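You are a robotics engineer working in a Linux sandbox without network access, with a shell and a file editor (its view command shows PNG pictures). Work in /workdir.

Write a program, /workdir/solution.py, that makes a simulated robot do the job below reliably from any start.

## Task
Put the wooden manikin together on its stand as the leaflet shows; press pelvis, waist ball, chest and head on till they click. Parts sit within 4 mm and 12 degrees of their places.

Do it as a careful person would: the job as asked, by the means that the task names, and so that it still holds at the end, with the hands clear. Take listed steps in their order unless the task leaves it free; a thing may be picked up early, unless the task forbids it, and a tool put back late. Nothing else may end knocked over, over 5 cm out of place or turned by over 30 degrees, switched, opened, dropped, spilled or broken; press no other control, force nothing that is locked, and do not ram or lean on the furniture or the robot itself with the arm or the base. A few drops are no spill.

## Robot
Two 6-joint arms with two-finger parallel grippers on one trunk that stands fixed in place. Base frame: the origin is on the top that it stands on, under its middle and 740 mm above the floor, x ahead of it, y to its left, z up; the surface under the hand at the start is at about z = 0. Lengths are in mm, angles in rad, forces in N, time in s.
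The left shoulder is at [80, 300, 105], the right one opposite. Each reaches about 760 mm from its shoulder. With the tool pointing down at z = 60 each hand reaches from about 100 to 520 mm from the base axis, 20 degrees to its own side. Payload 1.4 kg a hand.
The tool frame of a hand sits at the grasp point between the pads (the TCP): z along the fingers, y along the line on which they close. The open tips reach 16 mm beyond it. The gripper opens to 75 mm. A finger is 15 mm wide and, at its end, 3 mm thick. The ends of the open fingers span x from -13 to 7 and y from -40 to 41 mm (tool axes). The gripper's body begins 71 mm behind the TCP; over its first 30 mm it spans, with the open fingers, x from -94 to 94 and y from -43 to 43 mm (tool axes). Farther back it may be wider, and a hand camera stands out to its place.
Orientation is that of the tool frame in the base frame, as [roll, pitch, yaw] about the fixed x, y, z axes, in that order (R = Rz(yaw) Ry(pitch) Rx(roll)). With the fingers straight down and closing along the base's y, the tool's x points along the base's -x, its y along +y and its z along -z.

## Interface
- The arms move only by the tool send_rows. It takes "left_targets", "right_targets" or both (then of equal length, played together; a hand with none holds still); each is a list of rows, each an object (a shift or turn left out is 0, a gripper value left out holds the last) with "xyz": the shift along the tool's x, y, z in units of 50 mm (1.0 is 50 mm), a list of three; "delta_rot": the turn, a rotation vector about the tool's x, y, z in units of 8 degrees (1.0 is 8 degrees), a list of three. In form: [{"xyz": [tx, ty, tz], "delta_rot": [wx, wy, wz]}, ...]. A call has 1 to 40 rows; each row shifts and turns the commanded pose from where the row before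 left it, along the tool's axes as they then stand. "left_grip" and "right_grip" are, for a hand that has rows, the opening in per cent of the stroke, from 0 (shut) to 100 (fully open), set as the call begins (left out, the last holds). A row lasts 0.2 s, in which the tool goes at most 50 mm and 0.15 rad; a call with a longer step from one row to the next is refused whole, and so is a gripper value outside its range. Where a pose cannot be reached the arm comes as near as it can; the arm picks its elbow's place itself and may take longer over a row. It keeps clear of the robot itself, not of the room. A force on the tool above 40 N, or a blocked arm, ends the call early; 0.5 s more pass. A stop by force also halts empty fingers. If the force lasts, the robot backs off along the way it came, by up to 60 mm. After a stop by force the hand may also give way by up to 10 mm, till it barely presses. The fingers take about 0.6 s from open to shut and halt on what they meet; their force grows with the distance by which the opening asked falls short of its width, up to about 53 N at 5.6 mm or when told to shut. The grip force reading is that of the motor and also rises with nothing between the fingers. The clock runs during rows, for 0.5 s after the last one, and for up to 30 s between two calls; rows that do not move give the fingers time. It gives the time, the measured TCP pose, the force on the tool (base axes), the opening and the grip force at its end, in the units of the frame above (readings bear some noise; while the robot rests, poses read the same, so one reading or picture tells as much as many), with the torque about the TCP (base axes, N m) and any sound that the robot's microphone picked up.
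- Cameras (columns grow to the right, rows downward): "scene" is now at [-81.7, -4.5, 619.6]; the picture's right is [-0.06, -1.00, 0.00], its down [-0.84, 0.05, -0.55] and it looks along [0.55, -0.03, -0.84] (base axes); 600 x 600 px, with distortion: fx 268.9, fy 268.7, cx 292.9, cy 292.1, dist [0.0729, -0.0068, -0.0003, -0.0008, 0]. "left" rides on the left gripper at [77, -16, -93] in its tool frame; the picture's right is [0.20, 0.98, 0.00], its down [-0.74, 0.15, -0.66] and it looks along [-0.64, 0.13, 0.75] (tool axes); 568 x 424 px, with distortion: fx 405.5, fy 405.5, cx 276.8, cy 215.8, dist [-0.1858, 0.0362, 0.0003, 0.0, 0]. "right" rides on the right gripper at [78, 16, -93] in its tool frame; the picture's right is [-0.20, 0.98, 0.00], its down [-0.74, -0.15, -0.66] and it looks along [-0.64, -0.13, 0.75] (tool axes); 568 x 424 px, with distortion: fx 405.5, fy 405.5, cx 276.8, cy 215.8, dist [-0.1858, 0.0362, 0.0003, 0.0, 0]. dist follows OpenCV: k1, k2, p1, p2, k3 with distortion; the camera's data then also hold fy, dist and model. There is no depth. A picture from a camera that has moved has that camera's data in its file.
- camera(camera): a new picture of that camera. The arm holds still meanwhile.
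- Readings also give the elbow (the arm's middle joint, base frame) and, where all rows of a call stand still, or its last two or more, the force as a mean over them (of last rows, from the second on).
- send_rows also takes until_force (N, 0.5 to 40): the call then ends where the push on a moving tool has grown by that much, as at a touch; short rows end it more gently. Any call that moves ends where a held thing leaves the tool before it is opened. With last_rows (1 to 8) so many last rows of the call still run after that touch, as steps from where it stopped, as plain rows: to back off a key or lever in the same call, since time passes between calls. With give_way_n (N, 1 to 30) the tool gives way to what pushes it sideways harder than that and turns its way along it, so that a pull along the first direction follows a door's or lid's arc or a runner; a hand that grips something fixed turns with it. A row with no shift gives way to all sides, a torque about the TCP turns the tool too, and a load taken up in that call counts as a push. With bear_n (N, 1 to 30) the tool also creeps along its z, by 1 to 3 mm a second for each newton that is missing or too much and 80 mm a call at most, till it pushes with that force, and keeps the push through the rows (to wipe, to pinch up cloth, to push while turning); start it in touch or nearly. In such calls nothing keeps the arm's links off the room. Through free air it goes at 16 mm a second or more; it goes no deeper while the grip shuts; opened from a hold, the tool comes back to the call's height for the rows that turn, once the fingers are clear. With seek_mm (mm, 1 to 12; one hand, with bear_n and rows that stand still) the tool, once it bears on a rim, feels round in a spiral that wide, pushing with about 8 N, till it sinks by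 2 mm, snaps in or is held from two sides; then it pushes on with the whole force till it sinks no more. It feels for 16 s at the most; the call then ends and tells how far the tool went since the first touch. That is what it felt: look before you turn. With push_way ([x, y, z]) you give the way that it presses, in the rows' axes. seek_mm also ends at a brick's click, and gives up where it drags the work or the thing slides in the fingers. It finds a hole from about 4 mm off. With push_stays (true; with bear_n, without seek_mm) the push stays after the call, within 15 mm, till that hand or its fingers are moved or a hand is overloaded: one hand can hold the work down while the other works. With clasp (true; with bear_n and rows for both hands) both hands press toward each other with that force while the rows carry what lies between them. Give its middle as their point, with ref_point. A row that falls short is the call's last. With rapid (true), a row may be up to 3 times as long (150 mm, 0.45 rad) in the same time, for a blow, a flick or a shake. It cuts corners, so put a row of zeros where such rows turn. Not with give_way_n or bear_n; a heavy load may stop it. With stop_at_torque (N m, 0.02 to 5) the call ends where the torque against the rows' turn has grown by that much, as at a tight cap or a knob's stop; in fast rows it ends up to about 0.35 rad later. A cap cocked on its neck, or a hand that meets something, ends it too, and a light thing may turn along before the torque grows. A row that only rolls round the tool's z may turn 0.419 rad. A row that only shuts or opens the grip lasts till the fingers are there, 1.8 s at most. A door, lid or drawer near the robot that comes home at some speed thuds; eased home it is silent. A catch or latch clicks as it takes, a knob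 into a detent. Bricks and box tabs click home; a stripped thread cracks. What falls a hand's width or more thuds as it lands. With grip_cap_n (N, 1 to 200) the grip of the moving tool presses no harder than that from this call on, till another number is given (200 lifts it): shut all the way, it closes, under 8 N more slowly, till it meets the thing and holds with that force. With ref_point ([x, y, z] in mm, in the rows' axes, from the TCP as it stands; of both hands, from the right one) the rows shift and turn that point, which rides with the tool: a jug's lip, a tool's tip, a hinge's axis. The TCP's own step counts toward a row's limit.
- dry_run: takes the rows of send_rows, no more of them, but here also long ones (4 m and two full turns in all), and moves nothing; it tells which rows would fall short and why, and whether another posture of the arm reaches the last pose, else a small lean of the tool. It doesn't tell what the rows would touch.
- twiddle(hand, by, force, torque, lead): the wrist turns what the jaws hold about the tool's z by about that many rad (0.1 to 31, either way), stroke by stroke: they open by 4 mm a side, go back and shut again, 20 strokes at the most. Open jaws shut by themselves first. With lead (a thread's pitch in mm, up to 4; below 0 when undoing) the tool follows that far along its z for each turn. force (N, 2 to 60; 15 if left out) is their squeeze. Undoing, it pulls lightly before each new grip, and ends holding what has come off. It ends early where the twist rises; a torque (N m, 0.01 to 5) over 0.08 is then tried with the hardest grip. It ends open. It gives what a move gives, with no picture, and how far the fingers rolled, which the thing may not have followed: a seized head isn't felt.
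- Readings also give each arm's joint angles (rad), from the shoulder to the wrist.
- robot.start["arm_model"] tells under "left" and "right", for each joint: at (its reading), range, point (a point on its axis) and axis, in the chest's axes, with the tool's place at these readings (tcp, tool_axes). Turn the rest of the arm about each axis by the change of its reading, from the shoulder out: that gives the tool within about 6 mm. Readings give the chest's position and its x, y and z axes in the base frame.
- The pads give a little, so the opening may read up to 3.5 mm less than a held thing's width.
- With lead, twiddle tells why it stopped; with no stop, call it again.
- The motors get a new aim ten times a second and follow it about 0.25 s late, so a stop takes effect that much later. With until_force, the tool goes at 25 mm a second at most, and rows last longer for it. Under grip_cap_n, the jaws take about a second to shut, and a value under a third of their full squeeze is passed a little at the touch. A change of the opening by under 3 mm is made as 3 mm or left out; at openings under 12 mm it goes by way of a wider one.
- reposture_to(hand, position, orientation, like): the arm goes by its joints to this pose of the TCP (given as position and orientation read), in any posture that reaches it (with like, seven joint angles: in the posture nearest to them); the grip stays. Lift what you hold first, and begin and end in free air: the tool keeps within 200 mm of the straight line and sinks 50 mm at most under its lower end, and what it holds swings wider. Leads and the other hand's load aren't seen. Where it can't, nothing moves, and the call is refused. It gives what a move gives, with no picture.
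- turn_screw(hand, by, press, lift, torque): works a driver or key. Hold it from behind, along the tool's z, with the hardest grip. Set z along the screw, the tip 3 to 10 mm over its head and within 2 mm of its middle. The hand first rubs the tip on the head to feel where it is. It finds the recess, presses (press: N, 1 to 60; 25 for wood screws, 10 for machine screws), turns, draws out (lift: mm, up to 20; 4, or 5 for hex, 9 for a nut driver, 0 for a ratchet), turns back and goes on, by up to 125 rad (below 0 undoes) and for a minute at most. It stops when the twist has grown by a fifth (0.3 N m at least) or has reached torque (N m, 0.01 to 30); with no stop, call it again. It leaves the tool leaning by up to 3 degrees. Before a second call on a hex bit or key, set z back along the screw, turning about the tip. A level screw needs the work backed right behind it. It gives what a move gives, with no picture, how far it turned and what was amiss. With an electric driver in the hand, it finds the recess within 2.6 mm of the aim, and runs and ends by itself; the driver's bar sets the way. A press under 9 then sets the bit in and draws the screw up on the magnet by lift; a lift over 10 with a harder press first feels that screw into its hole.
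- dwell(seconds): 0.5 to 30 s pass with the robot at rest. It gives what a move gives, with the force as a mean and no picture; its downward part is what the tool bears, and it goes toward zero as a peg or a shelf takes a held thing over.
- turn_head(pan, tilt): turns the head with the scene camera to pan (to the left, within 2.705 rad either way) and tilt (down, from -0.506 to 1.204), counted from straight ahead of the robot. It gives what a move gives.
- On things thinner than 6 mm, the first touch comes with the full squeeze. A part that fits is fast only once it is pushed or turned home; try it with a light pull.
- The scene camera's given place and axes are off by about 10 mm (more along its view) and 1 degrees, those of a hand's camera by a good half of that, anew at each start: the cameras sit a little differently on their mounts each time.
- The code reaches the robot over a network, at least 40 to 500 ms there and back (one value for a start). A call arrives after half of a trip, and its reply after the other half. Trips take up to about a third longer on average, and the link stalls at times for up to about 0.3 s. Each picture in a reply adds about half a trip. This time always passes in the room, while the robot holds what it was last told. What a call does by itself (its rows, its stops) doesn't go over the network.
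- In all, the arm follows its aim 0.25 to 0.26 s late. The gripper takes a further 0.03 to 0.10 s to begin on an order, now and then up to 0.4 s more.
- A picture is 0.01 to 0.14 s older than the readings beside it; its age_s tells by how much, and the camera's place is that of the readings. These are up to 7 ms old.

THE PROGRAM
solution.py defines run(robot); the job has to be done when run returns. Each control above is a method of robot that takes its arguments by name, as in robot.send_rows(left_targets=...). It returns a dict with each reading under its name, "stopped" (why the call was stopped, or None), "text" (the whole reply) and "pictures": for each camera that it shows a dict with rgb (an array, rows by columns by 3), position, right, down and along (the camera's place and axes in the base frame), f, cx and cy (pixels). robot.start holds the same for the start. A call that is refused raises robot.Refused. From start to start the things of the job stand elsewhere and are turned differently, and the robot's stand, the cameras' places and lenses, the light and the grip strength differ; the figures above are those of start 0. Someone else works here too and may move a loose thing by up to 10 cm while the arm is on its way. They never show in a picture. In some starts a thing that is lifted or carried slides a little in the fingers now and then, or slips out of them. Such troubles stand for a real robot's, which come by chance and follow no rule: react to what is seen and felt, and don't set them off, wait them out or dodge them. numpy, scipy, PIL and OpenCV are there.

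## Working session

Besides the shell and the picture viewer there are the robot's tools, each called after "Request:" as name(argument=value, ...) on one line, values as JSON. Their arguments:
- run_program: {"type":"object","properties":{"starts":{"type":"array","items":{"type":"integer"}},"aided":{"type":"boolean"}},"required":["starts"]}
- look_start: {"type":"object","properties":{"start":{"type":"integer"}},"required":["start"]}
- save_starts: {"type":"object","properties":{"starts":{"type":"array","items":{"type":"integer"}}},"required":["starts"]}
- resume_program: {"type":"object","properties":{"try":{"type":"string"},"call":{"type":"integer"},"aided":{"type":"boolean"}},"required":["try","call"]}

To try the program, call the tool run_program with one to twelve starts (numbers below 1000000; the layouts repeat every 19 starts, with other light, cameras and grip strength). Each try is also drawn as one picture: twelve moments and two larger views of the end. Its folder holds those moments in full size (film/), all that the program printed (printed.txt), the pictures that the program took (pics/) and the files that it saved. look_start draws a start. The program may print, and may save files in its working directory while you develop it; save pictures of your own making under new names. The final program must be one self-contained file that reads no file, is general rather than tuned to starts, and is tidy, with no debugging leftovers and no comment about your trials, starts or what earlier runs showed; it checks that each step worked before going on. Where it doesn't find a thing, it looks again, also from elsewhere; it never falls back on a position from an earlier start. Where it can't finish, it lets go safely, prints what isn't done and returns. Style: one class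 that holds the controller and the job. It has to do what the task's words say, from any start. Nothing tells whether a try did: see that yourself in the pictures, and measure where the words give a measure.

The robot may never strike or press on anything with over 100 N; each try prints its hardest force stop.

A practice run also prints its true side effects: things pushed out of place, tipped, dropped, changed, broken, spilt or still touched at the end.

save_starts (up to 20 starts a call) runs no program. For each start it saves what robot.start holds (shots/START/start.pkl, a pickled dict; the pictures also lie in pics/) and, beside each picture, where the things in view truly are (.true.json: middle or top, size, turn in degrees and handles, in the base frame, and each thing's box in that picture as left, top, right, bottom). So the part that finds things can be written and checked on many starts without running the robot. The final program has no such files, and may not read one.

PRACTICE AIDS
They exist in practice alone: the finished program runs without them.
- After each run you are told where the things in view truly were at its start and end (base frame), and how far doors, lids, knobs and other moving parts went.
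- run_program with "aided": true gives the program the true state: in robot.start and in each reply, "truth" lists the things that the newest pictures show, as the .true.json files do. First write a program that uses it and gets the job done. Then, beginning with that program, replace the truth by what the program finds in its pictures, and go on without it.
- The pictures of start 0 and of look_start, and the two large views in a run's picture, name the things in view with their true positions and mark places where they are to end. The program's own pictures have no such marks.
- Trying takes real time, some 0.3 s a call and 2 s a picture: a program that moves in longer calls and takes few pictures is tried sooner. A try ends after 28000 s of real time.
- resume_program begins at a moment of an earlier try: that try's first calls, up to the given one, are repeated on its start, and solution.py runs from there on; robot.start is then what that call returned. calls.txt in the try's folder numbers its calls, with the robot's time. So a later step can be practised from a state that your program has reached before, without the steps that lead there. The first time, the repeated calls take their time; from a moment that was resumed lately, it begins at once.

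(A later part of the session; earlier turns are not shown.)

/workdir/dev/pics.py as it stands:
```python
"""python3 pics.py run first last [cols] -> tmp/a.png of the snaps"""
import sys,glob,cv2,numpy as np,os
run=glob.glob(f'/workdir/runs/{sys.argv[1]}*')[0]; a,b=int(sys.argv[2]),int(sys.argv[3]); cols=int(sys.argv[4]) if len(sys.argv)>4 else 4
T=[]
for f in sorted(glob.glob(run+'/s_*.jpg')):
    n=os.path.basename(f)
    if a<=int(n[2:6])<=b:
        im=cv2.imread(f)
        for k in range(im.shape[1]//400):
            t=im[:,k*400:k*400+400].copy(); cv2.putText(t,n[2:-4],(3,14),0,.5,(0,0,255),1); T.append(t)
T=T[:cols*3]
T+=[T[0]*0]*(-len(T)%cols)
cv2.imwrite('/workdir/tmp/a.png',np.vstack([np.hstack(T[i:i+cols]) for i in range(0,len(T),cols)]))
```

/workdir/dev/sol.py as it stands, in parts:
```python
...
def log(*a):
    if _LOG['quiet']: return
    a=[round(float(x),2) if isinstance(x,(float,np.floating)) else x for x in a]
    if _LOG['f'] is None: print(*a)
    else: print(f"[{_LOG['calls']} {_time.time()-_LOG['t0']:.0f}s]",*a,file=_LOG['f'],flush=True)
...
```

```bash
cd /workdir/dev && cat > lg.sh <<'E'
#!/bin/bash
# lg.sh run[_start] first last [pattern to drop]
f=$(ls -d /workdir/runs/${1/_/_start} /workdir/runs/${1}_* 2>/dev/null | head -1)/log.txt
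awk -v a=${2:-0} -v b=${3:-99999} '{ if (match($0,/^\[[0-9]+ /)) n=substr($0,2,RLENGTH-2)+0; if (n>=a && n<=b) print }' $f | grep -Ev "${4:- mv |CHECKP|watch|placing c|guesses}" | sed 's/np.float64//g; s/array//g; s/\[ */[/g' | tr -s ' ' | cut -c1-${W:-150}
E
sed -i "s|^run=.*\[0\]; a,b|run=(glob.glob('/workdir/runs/'+sys.argv[1].replace('_','_start'))+glob.glob(f'/workdir/runs/{sys.argv[1]}_*'))[0]; a,b|" pics.py
for s in 1 4 9 13 5; do echo == $s; W=230 ./lg.sh 027_$s 0 75 | grep -v "^\[.*kit \[" | head -24; done
```

```text
== 1
[56 105s] calib 3394 ((0.22484899932553362), (0.421924017649049))
[56 112s] kit ((0.2247904816971118), (0.44597589310726826)) [('stand', ([324.06, -143.03, 8.96]), (0.71)), ('post', ([417.29, 90.81, 9.01]), (0.48)), ('post', ([411.02, -369.34, 9.03]), (0.55)), ('arm', ([417.14, 90.64, 144.61]), 
[56 112s] [1.05 0.77 -10.23 0.04 -0.32 -0.48 1.19 0.81 -0.9 1.16 1.65 0.53 -2.51 -1.34 -2.49 0.1 -1.14]
[56 112s] [-1.03 -5.28 1.21 -0.02 0.2 0.73 -0.37 -0.13 0.28 3.16 1.8 2.35 2.36 1.24 -1.66 0.03 -0.6 ]
[56 121s] blob [283. -390.] 9.24 chest 0.85 466
[56 124s] blob [268. 327.] 9.0 head 0.12 96
[56 126s] blob [349. 57.] 7.95 thigh 0.67 283
[56 128s] blob [271. 348.] 7.76 head 0.12 96
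[56 130s] blob [286. 318.] 7.41 head 0.11 110
[56 133s] blob [208. -252.] 7.15 pelvis 0.86 326
[56 135s] blob [289. 339.] 6.97 thigh 0.1 88
[56 137s] blob [160. 69.] 6.7 thigh 0.84 249
[56 139s] blob [250. 336.] 6.14 head 0.13 90
[56 141s] blob [244. 69.] 5.95 shin 0.65 194
[56 143s] blob [217. -117.] 5.75 shin 0.7 233
[56 144s] blob [289. 360.] 5.73 foot 0.11 84
[56 146s] blob [307. 330.] 5.31 head 0.12 110
[56 147s] blob [268. 306.] 5.06 head 0.12 117
[56 148s] blob [307. 351.] 5.03 foot 0.1 97
[56 149s] blob [142. -375.] 4.7 head 0.86 137
[56 150s] blob [250. 315.] 4.55 waist ball 0.07 78
[68 186s] search [268. 327. 1.] 6
[68 187s] blob [278. 334.] 7.54 waist ball 0.06 229
[68 188s] blob [296. 343.] 6.43 waist ball 0.06 229
== 4
[56 98s] calib 3947 ((0.23666019291732981), (0.5026722040242432))
[56 105s] kit ((0.2362951580322313), (0.5808572119664651)) [('stand', ([336.79, -142.16, 8.97]), (0.72)), ('post', ([430.89, 91.32, 9. ]), (0.48)), ('post', ([422.84, -368.85, 9.02]), (0.5)), ('arm', ([430.86, 91.22, 144.75]), (0.
[56 105s] [-5.49 0.09 -5.91 -0.16 -0.18 0.24 1.29 0.69 -0.43 -3.46 1.3 0.36 -4.97 1.63 1.8 0.1 -1.12]
[56 105s] [-2.57 -0.36 0.46 -0.55 -0.15 0.13 -1.56 0.69 -0.25 1.21 -2.7 0.22 4.55 -1.71 -1.74 -0.21 -1.33]
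[56 115s] blob [280. 330.] 9.81 chest 0.12 177
[56 118s] blob [256. -18.] 8.63 thigh 0.67 259
[56 121s] blob [409. 21.] 8.63 thigh 0.6 257
[56 125s] blob [331. -297.] 8.4 chest 0.77 421
[56 127s] blob [289. 348.] 8.38 pelvis 0.15 148
[56 129s] blob [298. 321.] 8.22 pelvis 0.13 218
[56 132s] blob [160. -201.] 7.65 shin 0.8 162
[56 135s] blob [172. -90.] 7.36 pelvis 0.86 362
[56 137s] blob [307. 339.] 7.17 head 0.1 110
[56 139s] blob [175. -279.] 6.89 shin 0.77 177
[56 141s] blob [280. 309.] 6.55 waist ball 0.04 116
[56 142s] blob [268. 348.] 6.39 head 0.1 83
[56 143s] blob [307. 360.] 6.29 waist ball 0.08 77
[56 145s] blob [262. 321.] 5.93 head 0.16 114
[56 146s] blob [280. 366.] 5.64 head 0.12 76
[56 147s] blob [190. -378.] 5.55 head 0.85 135
[56 149s] blob [319. 321.] 4.78 waist ball 0.04 113
[68 183s] search [280. 330. 1.] 6
[68 183s] blob [296. 334.] 9.73 waist ball 0.05 225
[68 184s] blob [314. 343.] 8.04 waist ball 0.05 225
== 9
[56 100s] calib 2361 ((0.22352490643506773), (0.4488296399358907))
[56 108s] kit ((0.2251118070222222), (0.4996844571823624)) [('stand', ([323.8 , -193.24, 8.98]), (0.73)), ('post', ([414.73, 41.28, 9.01]), (0.52)), ('post', ([412.61, -418.29, 9.01]), (0.56)), ('arm', ([414.53, 41.2 , 144.38]), (
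[56 108s] [-5.15 -1.85 2.48 0.97 0.38 0.18 -0.2 0.43 -0.36 2.38 -2.21 2.73 0.96 2.35 -3.87 0.13 -1.05]
[56 108s] [-2.45 -5.15 2.28 -0.33 -0.78 -0.18 0.32 0.23 -0.16 2.48 1.47 1.48 -1.11 -2.44 -2.42 0.19 -0.88]
[56 117s] blob [388. -39.] 9.03 thigh 0.71 269
[56 120s] blob [277. 282.] 8.65 chest 0.15 272
[56 123s] blob [88. -153.] 8.58 thigh 0.86 201
[56 125s] blob [187. -402.] 8.16 chest 0.86 250
[56 127s] blob [259. 291.] 7.67 head 0.07 146
[56 130s] blob [280. 261.] 7.63 head 0.1 146
[56 132s] blob [286. 300.] 7.33 head 0.12 154
[56 135s] blob [187. -189.] 7.23 pelvis 0.9 337
[56 137s] blob [259. 270.] 7.23 head 0.11 160
[56 138s] blob [298. 282.] 7.14 waist ball 0.11 137
[56 140s] blob [253. -96.] 6.5 shin 0.66 228
[56 143s] blob [187. -321.] 6.48 shin 0.82 194
[56 144s] blob [271. 243.] 5.53 head 0.05 155
[56 146s] blob [268. 309.] 5.44 waist ball 0.11 131
[56 147s] blob [394. -330.] 5.28 head 0.86 220
[56 149s] blob [307. 300.] 4.37 waist ball 0.11 131
[56 150s] blob [286. -30.] 3.73 waist ball 0.8 225
[56 151s] blob [301. 261.] 3.71 foot 0.09 183
[68 187s] search [277. 282. 1.] 6
[68 188s] blob [275. 283.] 7.95 foot 0.07 284
== 13
[56 89s] calib 3093 ((0.23242507996961453), (0.748143025075271))
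[56 94s] kit ((0.23174303014039063), (0.7826798775401527)) [('stand', ([332.65, -133.9 , 8.99]), (0.69)), ('post', ([419.15, 102.48, 9. ]), (0.45)), ('post', ([426.09, -357.54, 9.01]), (0.51)), ('arm', ([419.27, 102.4 , 144.4 ]), 
[56 94s] [-4.64 4.99 -3.97 -0.63 -0.37 0.43 -0.61 -0.06 -0.17 2.48 1.09 -1.78 2.27 -1.13 -2.54 0.18 -0.58]
[56 94s] [-1.47 -4.28 -9.71 0.26 0.11 0.41 0.83 0.11 -0.22 -0.68 -0.01 1.04 -2.38 1.13 0.33 -0.04 -0.67]
[56 103s] blob [262. 330.] 9.55 chest 0.12 186
[56 106s] blob [247. -24.] 8.51 thigh 0.68 258
[56 109s] blob [271. 348.] 8.5 pelvis 0.15 161
[56 112s] blob [223. 36.] 8.38 thigh 0.65 201
[56 116s] blob [343. -405.] 8.32 chest 0.77 334
[56 119s] blob [283. 330.] 7.88 head 0.09 137
[56 121s] blob [250. 348.] 7.41 head 0.14 103
[56 123s] blob [292. 348.] 7.0 pelvis 0.15 161
[56 125s] blob [280. 366.] 6.77 pelvis 0.15 161
[56 129s] blob [313. -276.] 6.28 pelvis 0.76 246
[56 131s] blob [271. 312.] 6.03 head 0.11 143
[56 133s] blob [193. -15.] 5.98 shin 0.79 225
[56 135s] blob [259. 366.] 5.94 shin 0.15 108
[56 137s] blob [268. 42.] 5.62 shin 0.62 198
[56 139s] blob [145. -126.] 5.17 waist ball 0.73 218
[56 142s] blob [226. -327.] 5.01 head 0.85 191
[56 143s] blob [241. 330.] 4.84 foot 0.15 124
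[56 145s] blob [301. 366.] 4.63 foot 0.12 104
[69 186s] search [262. 330. 1.] 6
[69 187s] blob [275. 340.] 7.92 foot 0.07 248
== 5
[56 110s] calib 3806 ((0.24890701694933762), (0.5174413915109798))
[56 118s] kit ((0.2481841385764493), (0.5515297362701859)) [('stand', ([344.68, -44.42, 8.98]), (0.69)), ('post', ([438.18, 189.13, 9. ]), (0.47)), ('post', ([431.25, -270.67, 9.02]), (0.56)), ('arm', ([438.02, 188.87, 144.73]), (
[56 118s] [-0.42 -1.01 -4.85 0.19 -0.13 0.18 0.6 0.3 -0.94 -3.29 0.21 -1.21 -2.16 -2.9 0.12 -0.07 -0.57]
[56 118s] [-6.29 2.07 -5.11 0.15 -0.2 -0.69 -0.73 0.05 0.12 -1.32 0.34 -4.97 1.98 2.87 0.88 0.11 -0.68]
```

```bash
cd /workdir/dev && for s in 2 14 17; do echo == $s; W=135 ./lg.sh 027_$s 57 9999 " mv |CHECKP|watch|placing c|guesses|in hand|miss|press|down|seated|blob|File|~~|^ |recheck.* 0\.[4-9]" | head -60; done
```

```text
== 2
[84 198s] LEFT left foot [1.34 0.53 3.9 -0.19 1.12 -0.82] 0.07 182 False
[96 228s] search [262.21 32.42 0. ] 6
[96 241s] PLAN foot left 5.85 [244.32 317.49 9.66] [270.66 -6.54 27.14] [-10.8 0. 20. ] [-0. -0. -1.]
[106 274s] SETBACK the left arm stopped: stopped in row 21 (left hand): the held thing left the tool; the commanded pose is now the mea
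[119 302s] search [291.74 -15.19 0. ] 6
[119 316s] PLAN foot right 5.57 [385.82 75.84 9.18] [380.8 -130. 9. ] [-10.47 0. 19.61] [0.31 0. -0.95]
[140 389s] PLAN foot left 3.68 [329.87 -59.21 9.88] [271.35 31.46 27.05] [0. 8.17 33.36] [-0. -0.74 -0.67]
[169 439s] LEFT left foot [-0.75 -0.16 0.58 0.05 -1.02 0.16] 0.05 146 False
[182 468s] search [259.4 31.51 0. ] 6
[182 470s] PLAN foot left 2.89 [316.3 -90.52 9.98] [271.21 31.52 27.19] [-6.29 6.29 35.47] [0.57 -0.57 -0.59]
[218 556s] LEFT left foot [-0.49 0.03 0.02 0.1 -0.18 -0.37] 0.59 114 False
[218 564s] PLAN foot left 5.87 [381.69 115.83 10.16] [270.38 -6.57 27.21] [-10.8 0. 20. ] [-0. -0. -1.]
[298 842s] LEFT right foot [-0.05 0.49 1.55 -0.41 0.57 -1.45] 0.63 85 False
[298 844s] PLAN shin right 0.47 [163.87 55.62 8.97] [269.41 -5.58 48.66] [-0.25 -0.77 35.59] [0.25 0.77 -0.59]
[389 1058s] LEFT right shin [0.09 -0.68 -1.68 0.97 0.02 -0.01] 0.59 185 False
[389 1060s] PLAN shin left 0.84 [179.13 -74.15 8.85] [270.4 32.19 47.02] [0.08 0.74 35.67] [-0.08 -0.74 -0.67]
[433 1156s] LEFT left shin [-0.01 0.36 -0.11 -0.05 0.15 0. ] 0.58 190 False
[433 1159s] PLAN thigh right 0.5 [190.51 169.85 8.83] [271.26 -7.74 105.15] [-0.25 -0.77 39.59] [0.25 0.77 -0.59]
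[477 1256s] LEFT right thigh [-0.21 0.29 0.1 -0.55 -0.76 -0. ] 0.63 204 False
[477 1257s] PLAN thigh left 0.93 [83.55 49.83 0.32] [270.33 31.91 104.42] [0.6 0.44 39.67] [-0.6 -0.44 -0.67]
[534 1404s] LEFT left thigh [0.34 -0.41 0.16 -0.11 0.11 -0. ] 0.63 218 False
[534 1405s] PLAN pelvis right 1.91 [272.02 -104.26 8.15] [270.26 12.6 166.92] [-0. -4.7 21.47] [0. 0.59 -0.81]
[591 1547s] LEFT pelvis [-0.32 0.01 -1.39 0.06 0.14 1.06] 0.55 175 True
[591 1549s] PLAN waist ball right 2.48 [130.81 -146.7 -1.55] [270.87 11.42 196.73] [-6.47 0. 20.3 ] [0.59 0. -0.81]
[628 1634s] LEFT waist ball [-0.07 0.14 0.76 0.33 0. -0. ] 0.67 135 True
[628 1637s] SETBACK no hand gets at the chest
[628 1640s] SETBACK no hand gets at the chest
[628 1643s] SETBACK no hand gets at the chest
[628 1646s] SETBACK no hand gets at the chest
[628 1650s] SETBACK no hand gets at the chest
[628 1652s] SETBACK no hand gets at the chest
[628 1652s] Traceback (most recent call last):
RuntimeError: no hand gets at the chest

During handling of the above exception, another exception occurred:

Traceback (most recent call last):
Exception: too many setbacks

== 14
[74 222s] PLAN foot left 1.5 [328.91 226.42 9.79] [339.05 -28.35 26.8 ] [-2.3 8.6 32.47] [0.21 -0.78 -0.59]
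[136 376s] LEFT left foot [-0.35 0.18 -0.06 -0.46 0.27 -1.57] 0.63 121 False
[136 379s] PLAN foot left 4.07 [478.43 19.95 9.05] [331.88 199.36 9. ] [-10.47 0. 19.61] [0.31 0. -0.95]
[154 420s] PLAN foot right 1.8 [336.8 198.26 9.95] [337.8 -67.22 26.83] [-4.45 -7.71 32.47] [0.4 0.7 -0.59]
[156 424s] SETBACK the right arm finds no clear way
[156 424s] PLAN foot right 2.63 [336.8 198.26 9.95] [337.8 -67.22 26.83] [-2.3 -8.6 32.47] [0.21 0.78 -0.59]
[184 467s] LEFT right foot [-0.72 0.7 7.05 -0.68 -0.18 -0.65] 0.12 155 False
[196 498s] search [325.6 -65.26 0. ] 6
[209 525s] search [532. -210. 1.] 6
[221 549s] search [548. -134. 1.] 6
[234 576s] search [537. -211. 1.] 6
[246 604s] search [547. -132. 1.] 6
[260 636s] search [539. -209. 1.] 6
[273 662s] search [549. -133. 1.] 6
[285 689s] search [538. -213. 1.] 6
[297 715s] search [548. -134. 1.] 6
[310 742s] search [537. -208. 1.] 6
[322 767s] search [547. -135. 1.] 6
[335 799s] search [536. -212. 1.] 6
[348 827s] search [546. -136. 1.] 6
[362 861s] search [535. -216. 1.] 6
[375 887s] search [548. -134. 1.] 6
[387 914s] search [540. -211. 1.] 6
[399 940s] search [550. -135. 1.] 6
[411 960s] search [539. -212. 1.] 6
[423 984s] search [549. -133. 1.] 6
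[436 1009s] search [538. -213. 1.] 6
[449 1037s] search [548. -134. 1.] 6
[463 1068s] search [537. -211. 1.] 6
[475 1093s] search [550. -135. 1.] 6
[488 1119s] search [539. -212. 1.] 6
[500 1144s] search [549. -133. 1.] 6
[512 1171s] search [538. -210. 1.] 6
[526 1201s] search [551. -134. 1.] 6
[540 1234s] search [537. -211. 1.] 6
[553 1263s] search [550. -135. 1.] 6
[565 1288s] search [536. -218. 1.] 6
[577 1317s] search [549. -133. 1.] 6
[589 1343s] search [538. -213. 1.] 6
[601 1370s] search [551. -134. 1.] 6
[613 1396s] search [537. -211. 1.] 6
[626 1422s] search [550. -135. 1.] 6
[639 1448s] search [539. -209. 1.] 6
[652 1478s] search [549. -136. 1.] 6
[666 1513s] search [535. -210. 1.] 6
[679 1538s] search [551. -134. 1.] 6
[692 1566s] search [537. -211. 1.] 6
[705 1594s] search [550. -135. 1.] 6
[717 1621s] search [536. -215. 1.] 6
[730 1647s] search [549. -136. 1.] 6
[743 1677s] search [538. -210. 1.] 6
[756 1704s] search [548. -134. 1.] 6
[768 1730s] search [537. -211. 1.] 6
[783 1768s] search [200. 250. 0.] 6
[794 1795s] search [297. 389. 1.] 5
[808 1830s] search [313. 453. 1.] 6
[820 1862s] search [200. -50. 0.] 6
[832 1896s] search [200. -350. 0.] 4
[844 1921s] search [420. 250. 0.] 6
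[844 1929s] PLAN foot right 4.79 [353.32 204.46 9.38] [337.16 -66.62 27.06] [1.68 -6.25 33.7 ] [-0.21 0.78 -0.59]
== 17
[76 238s] PLAN foot left 3.82 [275.67 -243.65 8.78] [273.07 30.81 26.78] [0. 8.17 36.36] [-0. -0.74 -0.67]
[93 279s] PLAN foot left 1.87 [282.29 -252.08 8.57] [273.07 30.81 26.78] [2.3 8.6 35.47] [-0.21 -0.78 -0.59]
[149 400s] LEFT left foot [-0.23 0.07 0.15 -0.35 -0.02 -1.02] 0.65 129 False
[149 405s] PLAN foot left 8.89 [307.8 298.11 9.38] [378.27 153.06 9. ] [-0. -0.84 36.96] [0. 0.1 -0.99]
[166 448s] PLAN foot left 5.63 [379.29 155.28 9.7 ] [273.43 -7.21 26.77] [-10.8 0. 20. ] [-0. -0. -1.]
[247 712s] LEFT right foot [-0.2 0.9 1.92 -0.92 0.08 0.69] 0.72 75 False
[247 714s] PLAN shin left 0.58 [254.27 222.77 9.16] [272.82 31.41 47.08] [-3.7 -1.65 37.94] [0.74 0.33 -0.59]
[275 764s] LEFT left shin [0.73 -0.71 -0.01 0.01 -0.1 0. ] 0.72 183 False
[275 765s] PLAN shin right 0.78 [170.85 26.71 9.24] [272.74 -6.6 48.54] [-0.37 -0.64 35.67] [0.37 0.64 -0.67]
[331 896s] LEFT right shin [0.12 -1.36 -1.81 0.56 -0.1 0. ] 0.46 178 False
[331 899s] PLAN thigh left 0.51 [202.88 124.75 9.07] [273.27 30.75 105.42] [0.08 0.8 39.59] [-0.08 -0.8 -0.59]
[360 952s] LEFT right thigh [-0.09 0. -0.02 0.24 -0.02 0. ] 0.72 188 False
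[360 955s] PLAN thigh left 0.72 [110.55 46.18 0.08] [273.68 30.77 104.72] [0.5 0.55 39.67] [-0.5 -0.55 -0.67]
[389 1004s] LEFT left thigh [-0.09 -0.1 0.16 0.1 0.19 -0. ] 0.57 209 False
[389 1006s] PLAN pelvis right 1.93 [93.5 -126.74 -1.38] [273.31 12.11 166.95] [0. 4.7 21.47] [-0. -0.59 -0.81]
[426 1080s] LEFT pelvis [-0.33 0.03 -0.93 -0.12 0.32 -0.04] 0.49 188 True
[426 1082s] PLAN waist ball left 1.88 [339.37 -129.63 8.82] [272.78 10.86 197. ] [-3.06 1.36 18.22] [0.61 -0.27 -0.74]
[430 1091s] recheck waist ball [-1.55 -0.38 0.15 -0.11 -0.11 -0.09] 0.36 80
[467 1166s] LEFT waist ball [-0.09 -0.04 0.51 -0.18 -0.23 0. ] 0.72 116 True
[467 1173s] PLAN chest right 4.85 [428.43 -115.63 24.13] [300. -140. 9.] [-3.72 0. 45.35] [0.74 -0. -0.67]
[483 1207s] PLAN chest right 0.53 [310.18 -128.64 8.79] [273.33 13.38 219.49] [-0. -0.81 39.59] [0. 0.81 -0.59]
[520 1287s] LEFT chest [0.18 -0.08 0.35 0.38 0.06 0.71] 0.62 250 True
[520 1289s] PLAN arm right 3.48 [363.66 -212.62 144.11] [273.35 -8.96 271.71] [2.12 28.7 6.46] [-0.19 -0.72 -0.67]
[553 1360s] LEFT right arm [-0.68 -0.39 4.81 4.67 -2.68 2.2 ] 0.61 226 False
[553 1360s] PLAN arm right 1.65 [272.84 -10.81 276.63] [273.52 -10.42 271.82] [0. 27.73 3.1 ] [-0. -0.87 -0.5 ]
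[582 1410s] LEFT right arm [-0.34 -0.04 0.66 1.47 0.39 3.03] 0.65 225 False
[582 1413s] PLAN arm left 4.17 [361.95 247.04 144.64] [273.08 33.85 272.06] [-1.39 25.97 5.05] [0.17 -0.65 -0.74]
[613 1467s] LEFT left arm [-0.44 -0.05 0.69 -1.77 -0.12 0.75] 0.6 166 False
[613 1476s] PLAN head right 3.26 [431.66 -0.68 16.98] [310. -130. 9.] [-4.7 0. 38.97] [0.59 -0. -0.81]
[630 1518s] PLAN head right 0.59 [300.89 -137.67 10.07] [273.68 11.38 271.42] [0.08 -0.74 33.17] [-0.08 0.74 -0.67]
[686 1675s] LEFT head [-0.35 0. 0.31 -0.4 1.18 0. ] 0.67 141 True
```

```bash
cd /workdir/dev && W=135 ./lg.sh 027_2 56 84 " mv |CHECKP|watch|placing c|blob|guesses|kit|calib" | tail -n +3; W=135 ./lg.sh 027_2 140 169 " mv |CHECKP|watch|placing c|blob|guesses";  python3 pics.py 027_2 57 84
```

```text
[56 152s] PLAN foot left 3.46 [401.45 67.3 9.51] [270.78 31.16 26.78] [0. 8.17 33.36] [-0. -0.74 -0.67]
[59 166s] recheck foot [1.52 -0.35 -0.26 1.02 1.36 -0.91] 0.51 105
[65 173s] in hand [0.51 -0.43 2.78 -0.19 -0.05 0.02] 0.04 104
[69 182s] in hand [0.65 -14.53 4.3 -23.75 -0.99 -0.6 ] 0.08 147 ((0.67), 434, ([0.1, 0. , 0.4, -0.1, 0.1, 0.3]))
[69 182s] miss [0.23 -0.9 -11.22 -0.23 0.21 -0.01]
[73 187s] in hand [-0.1 -1.23 2.46 -1.06 -0.14 -0.14] 0.03 161 ((0.68), 391, ([0.2, -0.3, 0.2, 0. , 0.1, -0.5]))
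[73 187s] miss [-0.29 -0.8 -0.78 -0.13 -0.08 -0.65]
[74 188s] down [0.95 0.2 9.61] 0
[75 189s] down [-0.93 0.12 4.21] 0
[76 190s] down [-0.03 -0.33 1.71] 0
[77 191s] down [0.7 -0.82 -1.29] 0
[79 194s] in hand [-0.95 -0.12 -9.93 0.7 0.75 -0.16] 0.11 68 ((0.68), 443, ([0.7, 0.9, 0.4, -0.1, 0. , -0. ]))
[79 194s] seated [0.01 -1.74 -1.49]
[84 198s] LEFT left foot [1.34 0.53 3.9 -0.19 1.12 -0.82] 0.07 182 False
[140 376s] recheck foot [4.14 -0.01 1.16 -0.1 0.78 2.04] 0.59 85
[140 389s] PLAN foot left 3.68 [329.87 -59.21 9.88] [271.35 31.46 27.05] [0. 8.17 33.36] [-0. -0.74 -0.67]
[144 404s] recheck foot [0.48 0.55 -1.21 -0.06 0.29 0.59] 0.58 90
[150 411s] in hand [0.03 0.24 0.08 0.53 -0.27 -0.07] 0.06 100
[155 424s] in hand [-0.41 -9.15 3.46 -18.83 0.76 -0.12] 0.12 126 ((0.68), 442, ([-0.3, -0.3, 0.4, -0.1, 0.2, 0.5]))
[155 424s] miss [1.1 -1.13 -11.45 0.12 0.05 1.42]
[158 428s] in hand [-0.42 -0.59 -0. -0.06 0.58 0.85] 0.06 138 ((0.68), 379, ([0.1, -0. , 0.3, -0. , 0.1, -0.1]))
[158 428s] miss [0.24 -0.86 -0.53 0.12 -0.18 0.03]
[159 429s] down [0.44 -0.02 10.23] 0
[160 430s] down [-0.1 0.4 7.26] 0
[161 431s] down [0.56 -0.27 4.74] 0
[162 433s] down [-0.69 0.84 -1.89] 0
[164 435s] in hand [0.27 2.89 -9.45 2.73 -0.12 0.11] 0.11 49 ((0.68), 433, ([0.1, 0.2, 0.5, -0.1, 0. , -0.1]))
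[164 435s] seated [-0.87 0.58 -2.06]
[169 439s] LEFT left foot [-0.75 -0.16 0.58 0.05 -1.02 0.16] 0.05 146 False
```

View /workdir/tmp/a.png

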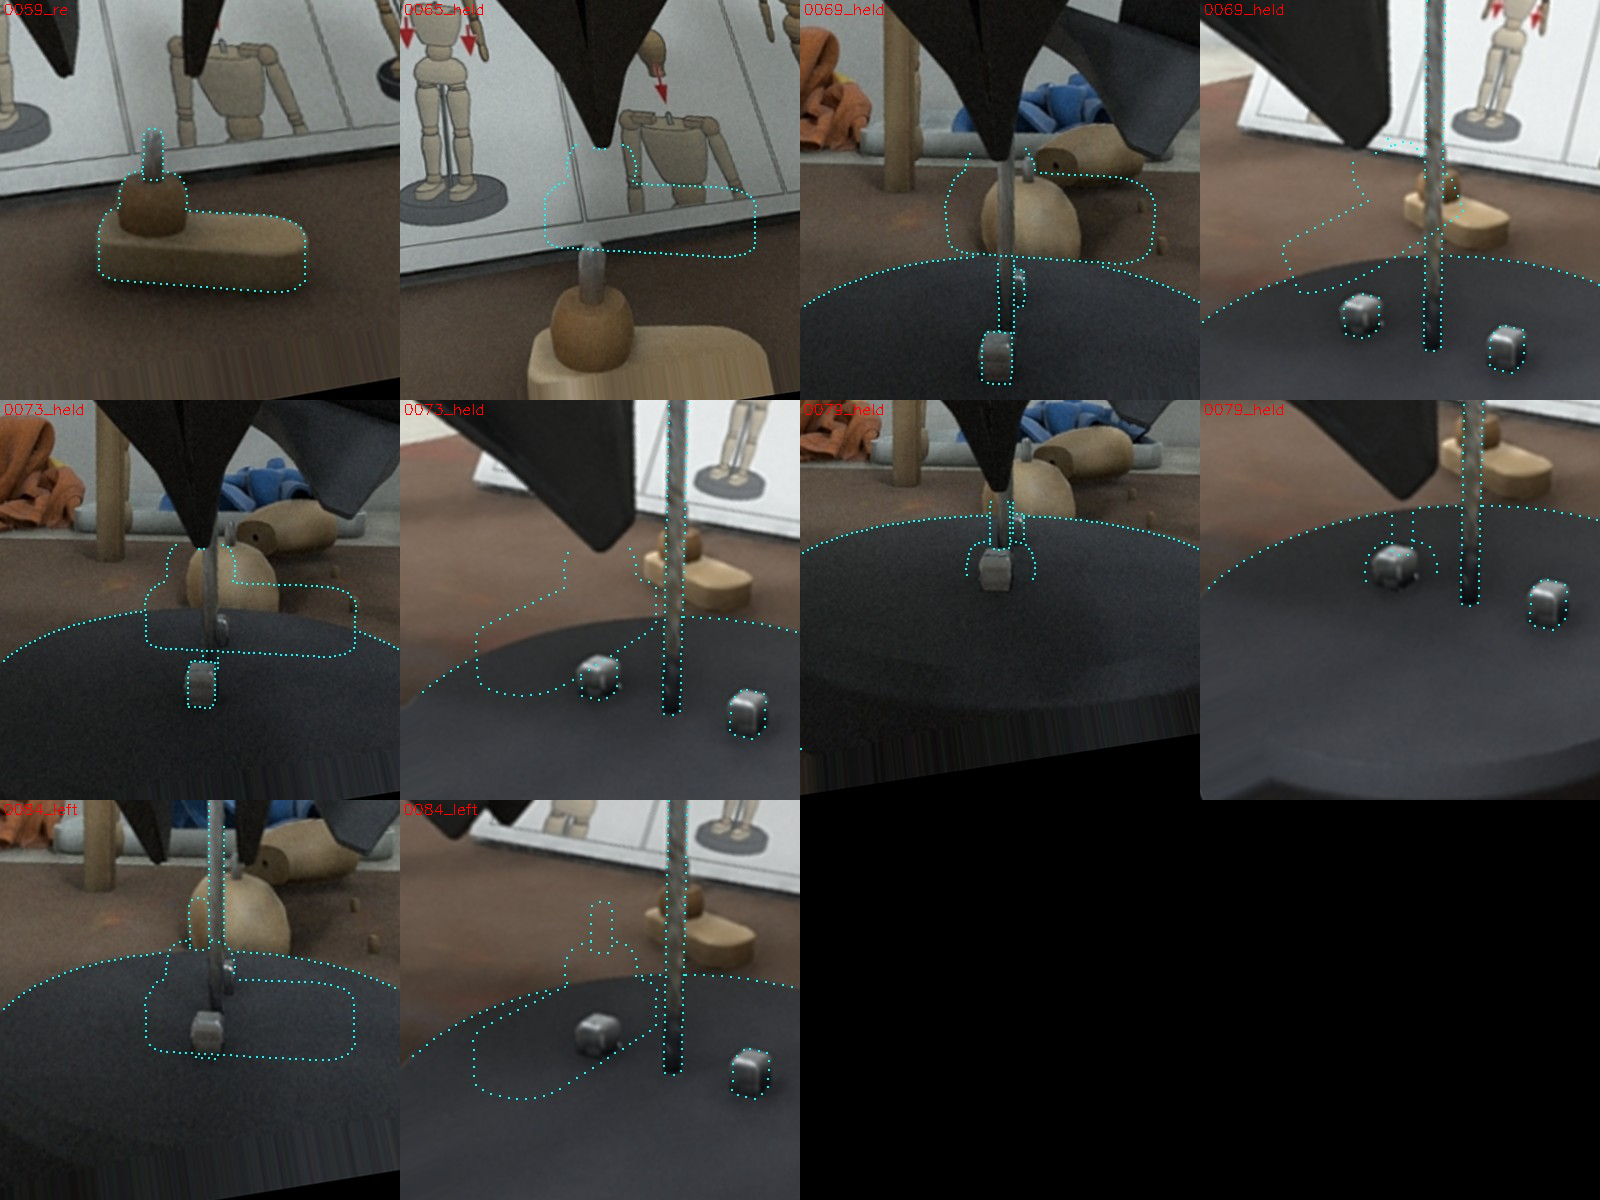

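```bash
cd /workdir/dev && for r in "027_2 59 65" "027_2 145 150" "027_2 187 193" "027_14 159 166" "027_14 78 84" "027_17 80 85"; do W=150 ./lg.sh $r "CHECKP|guesses|watch|placing" | grep -A2 -B1 "_grip': 0"; echo; done; W=170 ./lg.sh 027_2 97 107 "CHECKP|guesses|watch|placing"
```

```text
[62 169s] mv l 2 at [395.9 71. 42.7] lag [-2.2 1.9 -0.4] F [-1.3, 1.0, -0.5] gap 19.9 0.2 
[63 170s] mv l 1 {'left_grip': 0.0, 'grip_cap_n': 30.0} at [398.4 69.1 45.9] lag [-0.2 -0.7 3. ] F [4.2, -1.2, 1.1] gap 0.0 43.3 
[64 172s] mv l 8 at [397.3 69.6 69.1] lag [-1.1 0. -3.8] F [0.6, -0.2, -1.3] gap 0.0 43.3 
[65 173s] in hand [0.51 -0.43 2.78 -0.19 -0.05 0.02] 0.04 104

[147 407s] mv l 2 at [333.9 -51.1 43.3] lag [0.8 0.3 3.8] F [5.2, -1.0, 1.1] gap 18.9 0.1 
[148 409s] mv l 1 {'left_grip': 0.0, 'grip_cap_n': 30.0} at [334.3 -51.3 40.4] lag [1.1 0. 0.9] F [0.2, -0.2, -0.1] gap 0.0 32.2 
[149 410s] mv l 8 at [332.3 -50.5 63.7] lag [-0.9 0.6 -5.6] F [-0.3, -1.2, -1.2] gap 0.0 31.7 
[150 411s] in hand [0.03 0.24 0.08 0.53 -0.27 -0.07] 0.06 100

[188 481s] mv l 2 at [321.7 -83.4 43.2] lag [1. 0.4 -0.2] F [10.2, -4.3, 0.2] gap 18.9 0.1 
[189 484s] mv l 1 {'left_grip': 0.0, 'grip_cap_n': 30.0} at [321.8 -84.1 43.3] lag [1.3 -0.1 0. ] F [2.1, -1.2, 1.2] gap 3.8 29.8 
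[190 487s] mv l 8 at [320.5 -83.6 66.2] lag [-0.2 0.2 -7.1] F [0.4, 0.3, -2.3] gap 3.8 29.3 
[191 488s] in hand [-0.11 1.17 -0.05 2.9 -2.09 -1.32] 0.22 102

[161 433s] mv r 2 at [326.3 195. 41.4] lag [-1.5 -2.2 1.6] F [-0.8, -2.9, -0.5] gap 19.8 0.1 
[162 434s] mv r 1 {'right_grip': 0.0, 'grip_cap_n': 30.0} at [327.2 197.2 42.9] lag [-0.7 0. 3.2] F [0.2, 5.3, -0.3] gap 0.0 33.1 
[163 435s] mv r 8 at [327. 197.2 63.4] lag [-0.9 0.2 -6.3] F [-0.3, -0.3, -0.9] gap 0.0 33.1 
[164 436s] in hand [-5.08 -0.27 -12.22 0.41 8.88 -1.27] 0.17 126

[79 229s] mv l 5 at [319.2 226.7 44.7] lag [-0.4 1. 2. ] F [-0.3, -0.9, 2.0] gap 19.8 0.0 
[80 232s] mv l 1 {'left_grip': 0.0, 'grip_cap_n': 30.0} at [320.2 226.2 45.1] lag [0.6 0.4 2.4] F [0.6, -1.8, 0.2] gap 3.7 33.1 
[81 235s] mv l 8 at [318. 227.6 70.7] lag [-1.9 1.8 -1.8] F [0.1, 0.3, -1.0] gap 3.7 32.6 
[82 236s] in hand [1.01 0.91 0.43 0.66 0.64 0.41] 0.59 93

[82 248s] mv l 2 at [271.5 -240.7 46.1] lag [-1.3 1.2 1.1] F [-1.2, 3.6, -0.1] gap 19.6 0.0 
[83 250s] mv l 1 {'left_grip': 0.0, 'grip_cap_n': 30.0} at [271.2 -243.4 47.6] lag [-2.4 -1.7 2.8] F [3.0, -10.9, 2.4] gap 3.3 30.8 
[84 253s] mv l 8 at [272. -241.8 69.6] lag [-0.9 0. -5.4] F [-0.4, 0.9, -0.7] gap 3.7 30.2 
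[85 254s] in hand [-2.12 1.48 0.98 1.13 2.61 -0.93] 0.43 113

[97 247s] mv l 1 {'left_grip': 80.3} at [324. 80.4 177.2] lag [-1.6 1.3 0.2] F [-1.8, 1.3, -0.7] gap 59.8 0.0 
[98 250s] mv l 16 at [249.6 307.6 72.2] lag [-0.3 0.3 2.7] F [-0.2, -0.8, 1.5] gap 59.8 0.0 
[99 251s] recheck foot [-0.21 -0.46 1.37 -0.1 -0.73 0.68] 0.58 93
[100 252s] mv l 2 at [249.4 308.3 53.5] lag [-0.4 0.4 2.4] F [2.8, 0.7, 1.8] gap 59.8 0.1 
[101 253s] mv l 5 at [249.5 308.7 33.7] lag [-0.6 0.9 2.6] F [0.2, -0.1, 1.0] gap 59.8 0.1 
[102 255s] mv l 1 {'left_grip': 0.0, 'grip_cap_n': 30.0} at [249.4 308.2 31.9] lag [-0.7 0.1 0.8] F [3.4, 0.3, 0.2] gap 44.1 27.5 
[103 258s] mv l 8 at [250.2 309.3 57.9] lag [0. 1.3 -3.2] F [0.2, -0.9, -1.8] gap 44.1 27.9 
[104 259s] in hand [0.68 -0.27 0.8 1.41 -1.04 -1.42] 0.62 91
[105 265s] mv r 16 at [295.1 -405.9 232.8] lag [0.5 0.2 1.1] F [2.5, 0.2, 1.4] gap 74.9 0.1 
[106 274s] mv l 29 at [290.6 -13.2 213.5] lag [32.2 -4.9 150.5] F [2.1, -1.8, 1.6] gap 0.0 32.2 stopped in row 21 (left hand): the held thing left the tool; the commanded
[106 274s] SETBACK the left arm stopped: stopped in row 21 (left hand): the held thing left the tool; the commanded pose is now the measured one
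```

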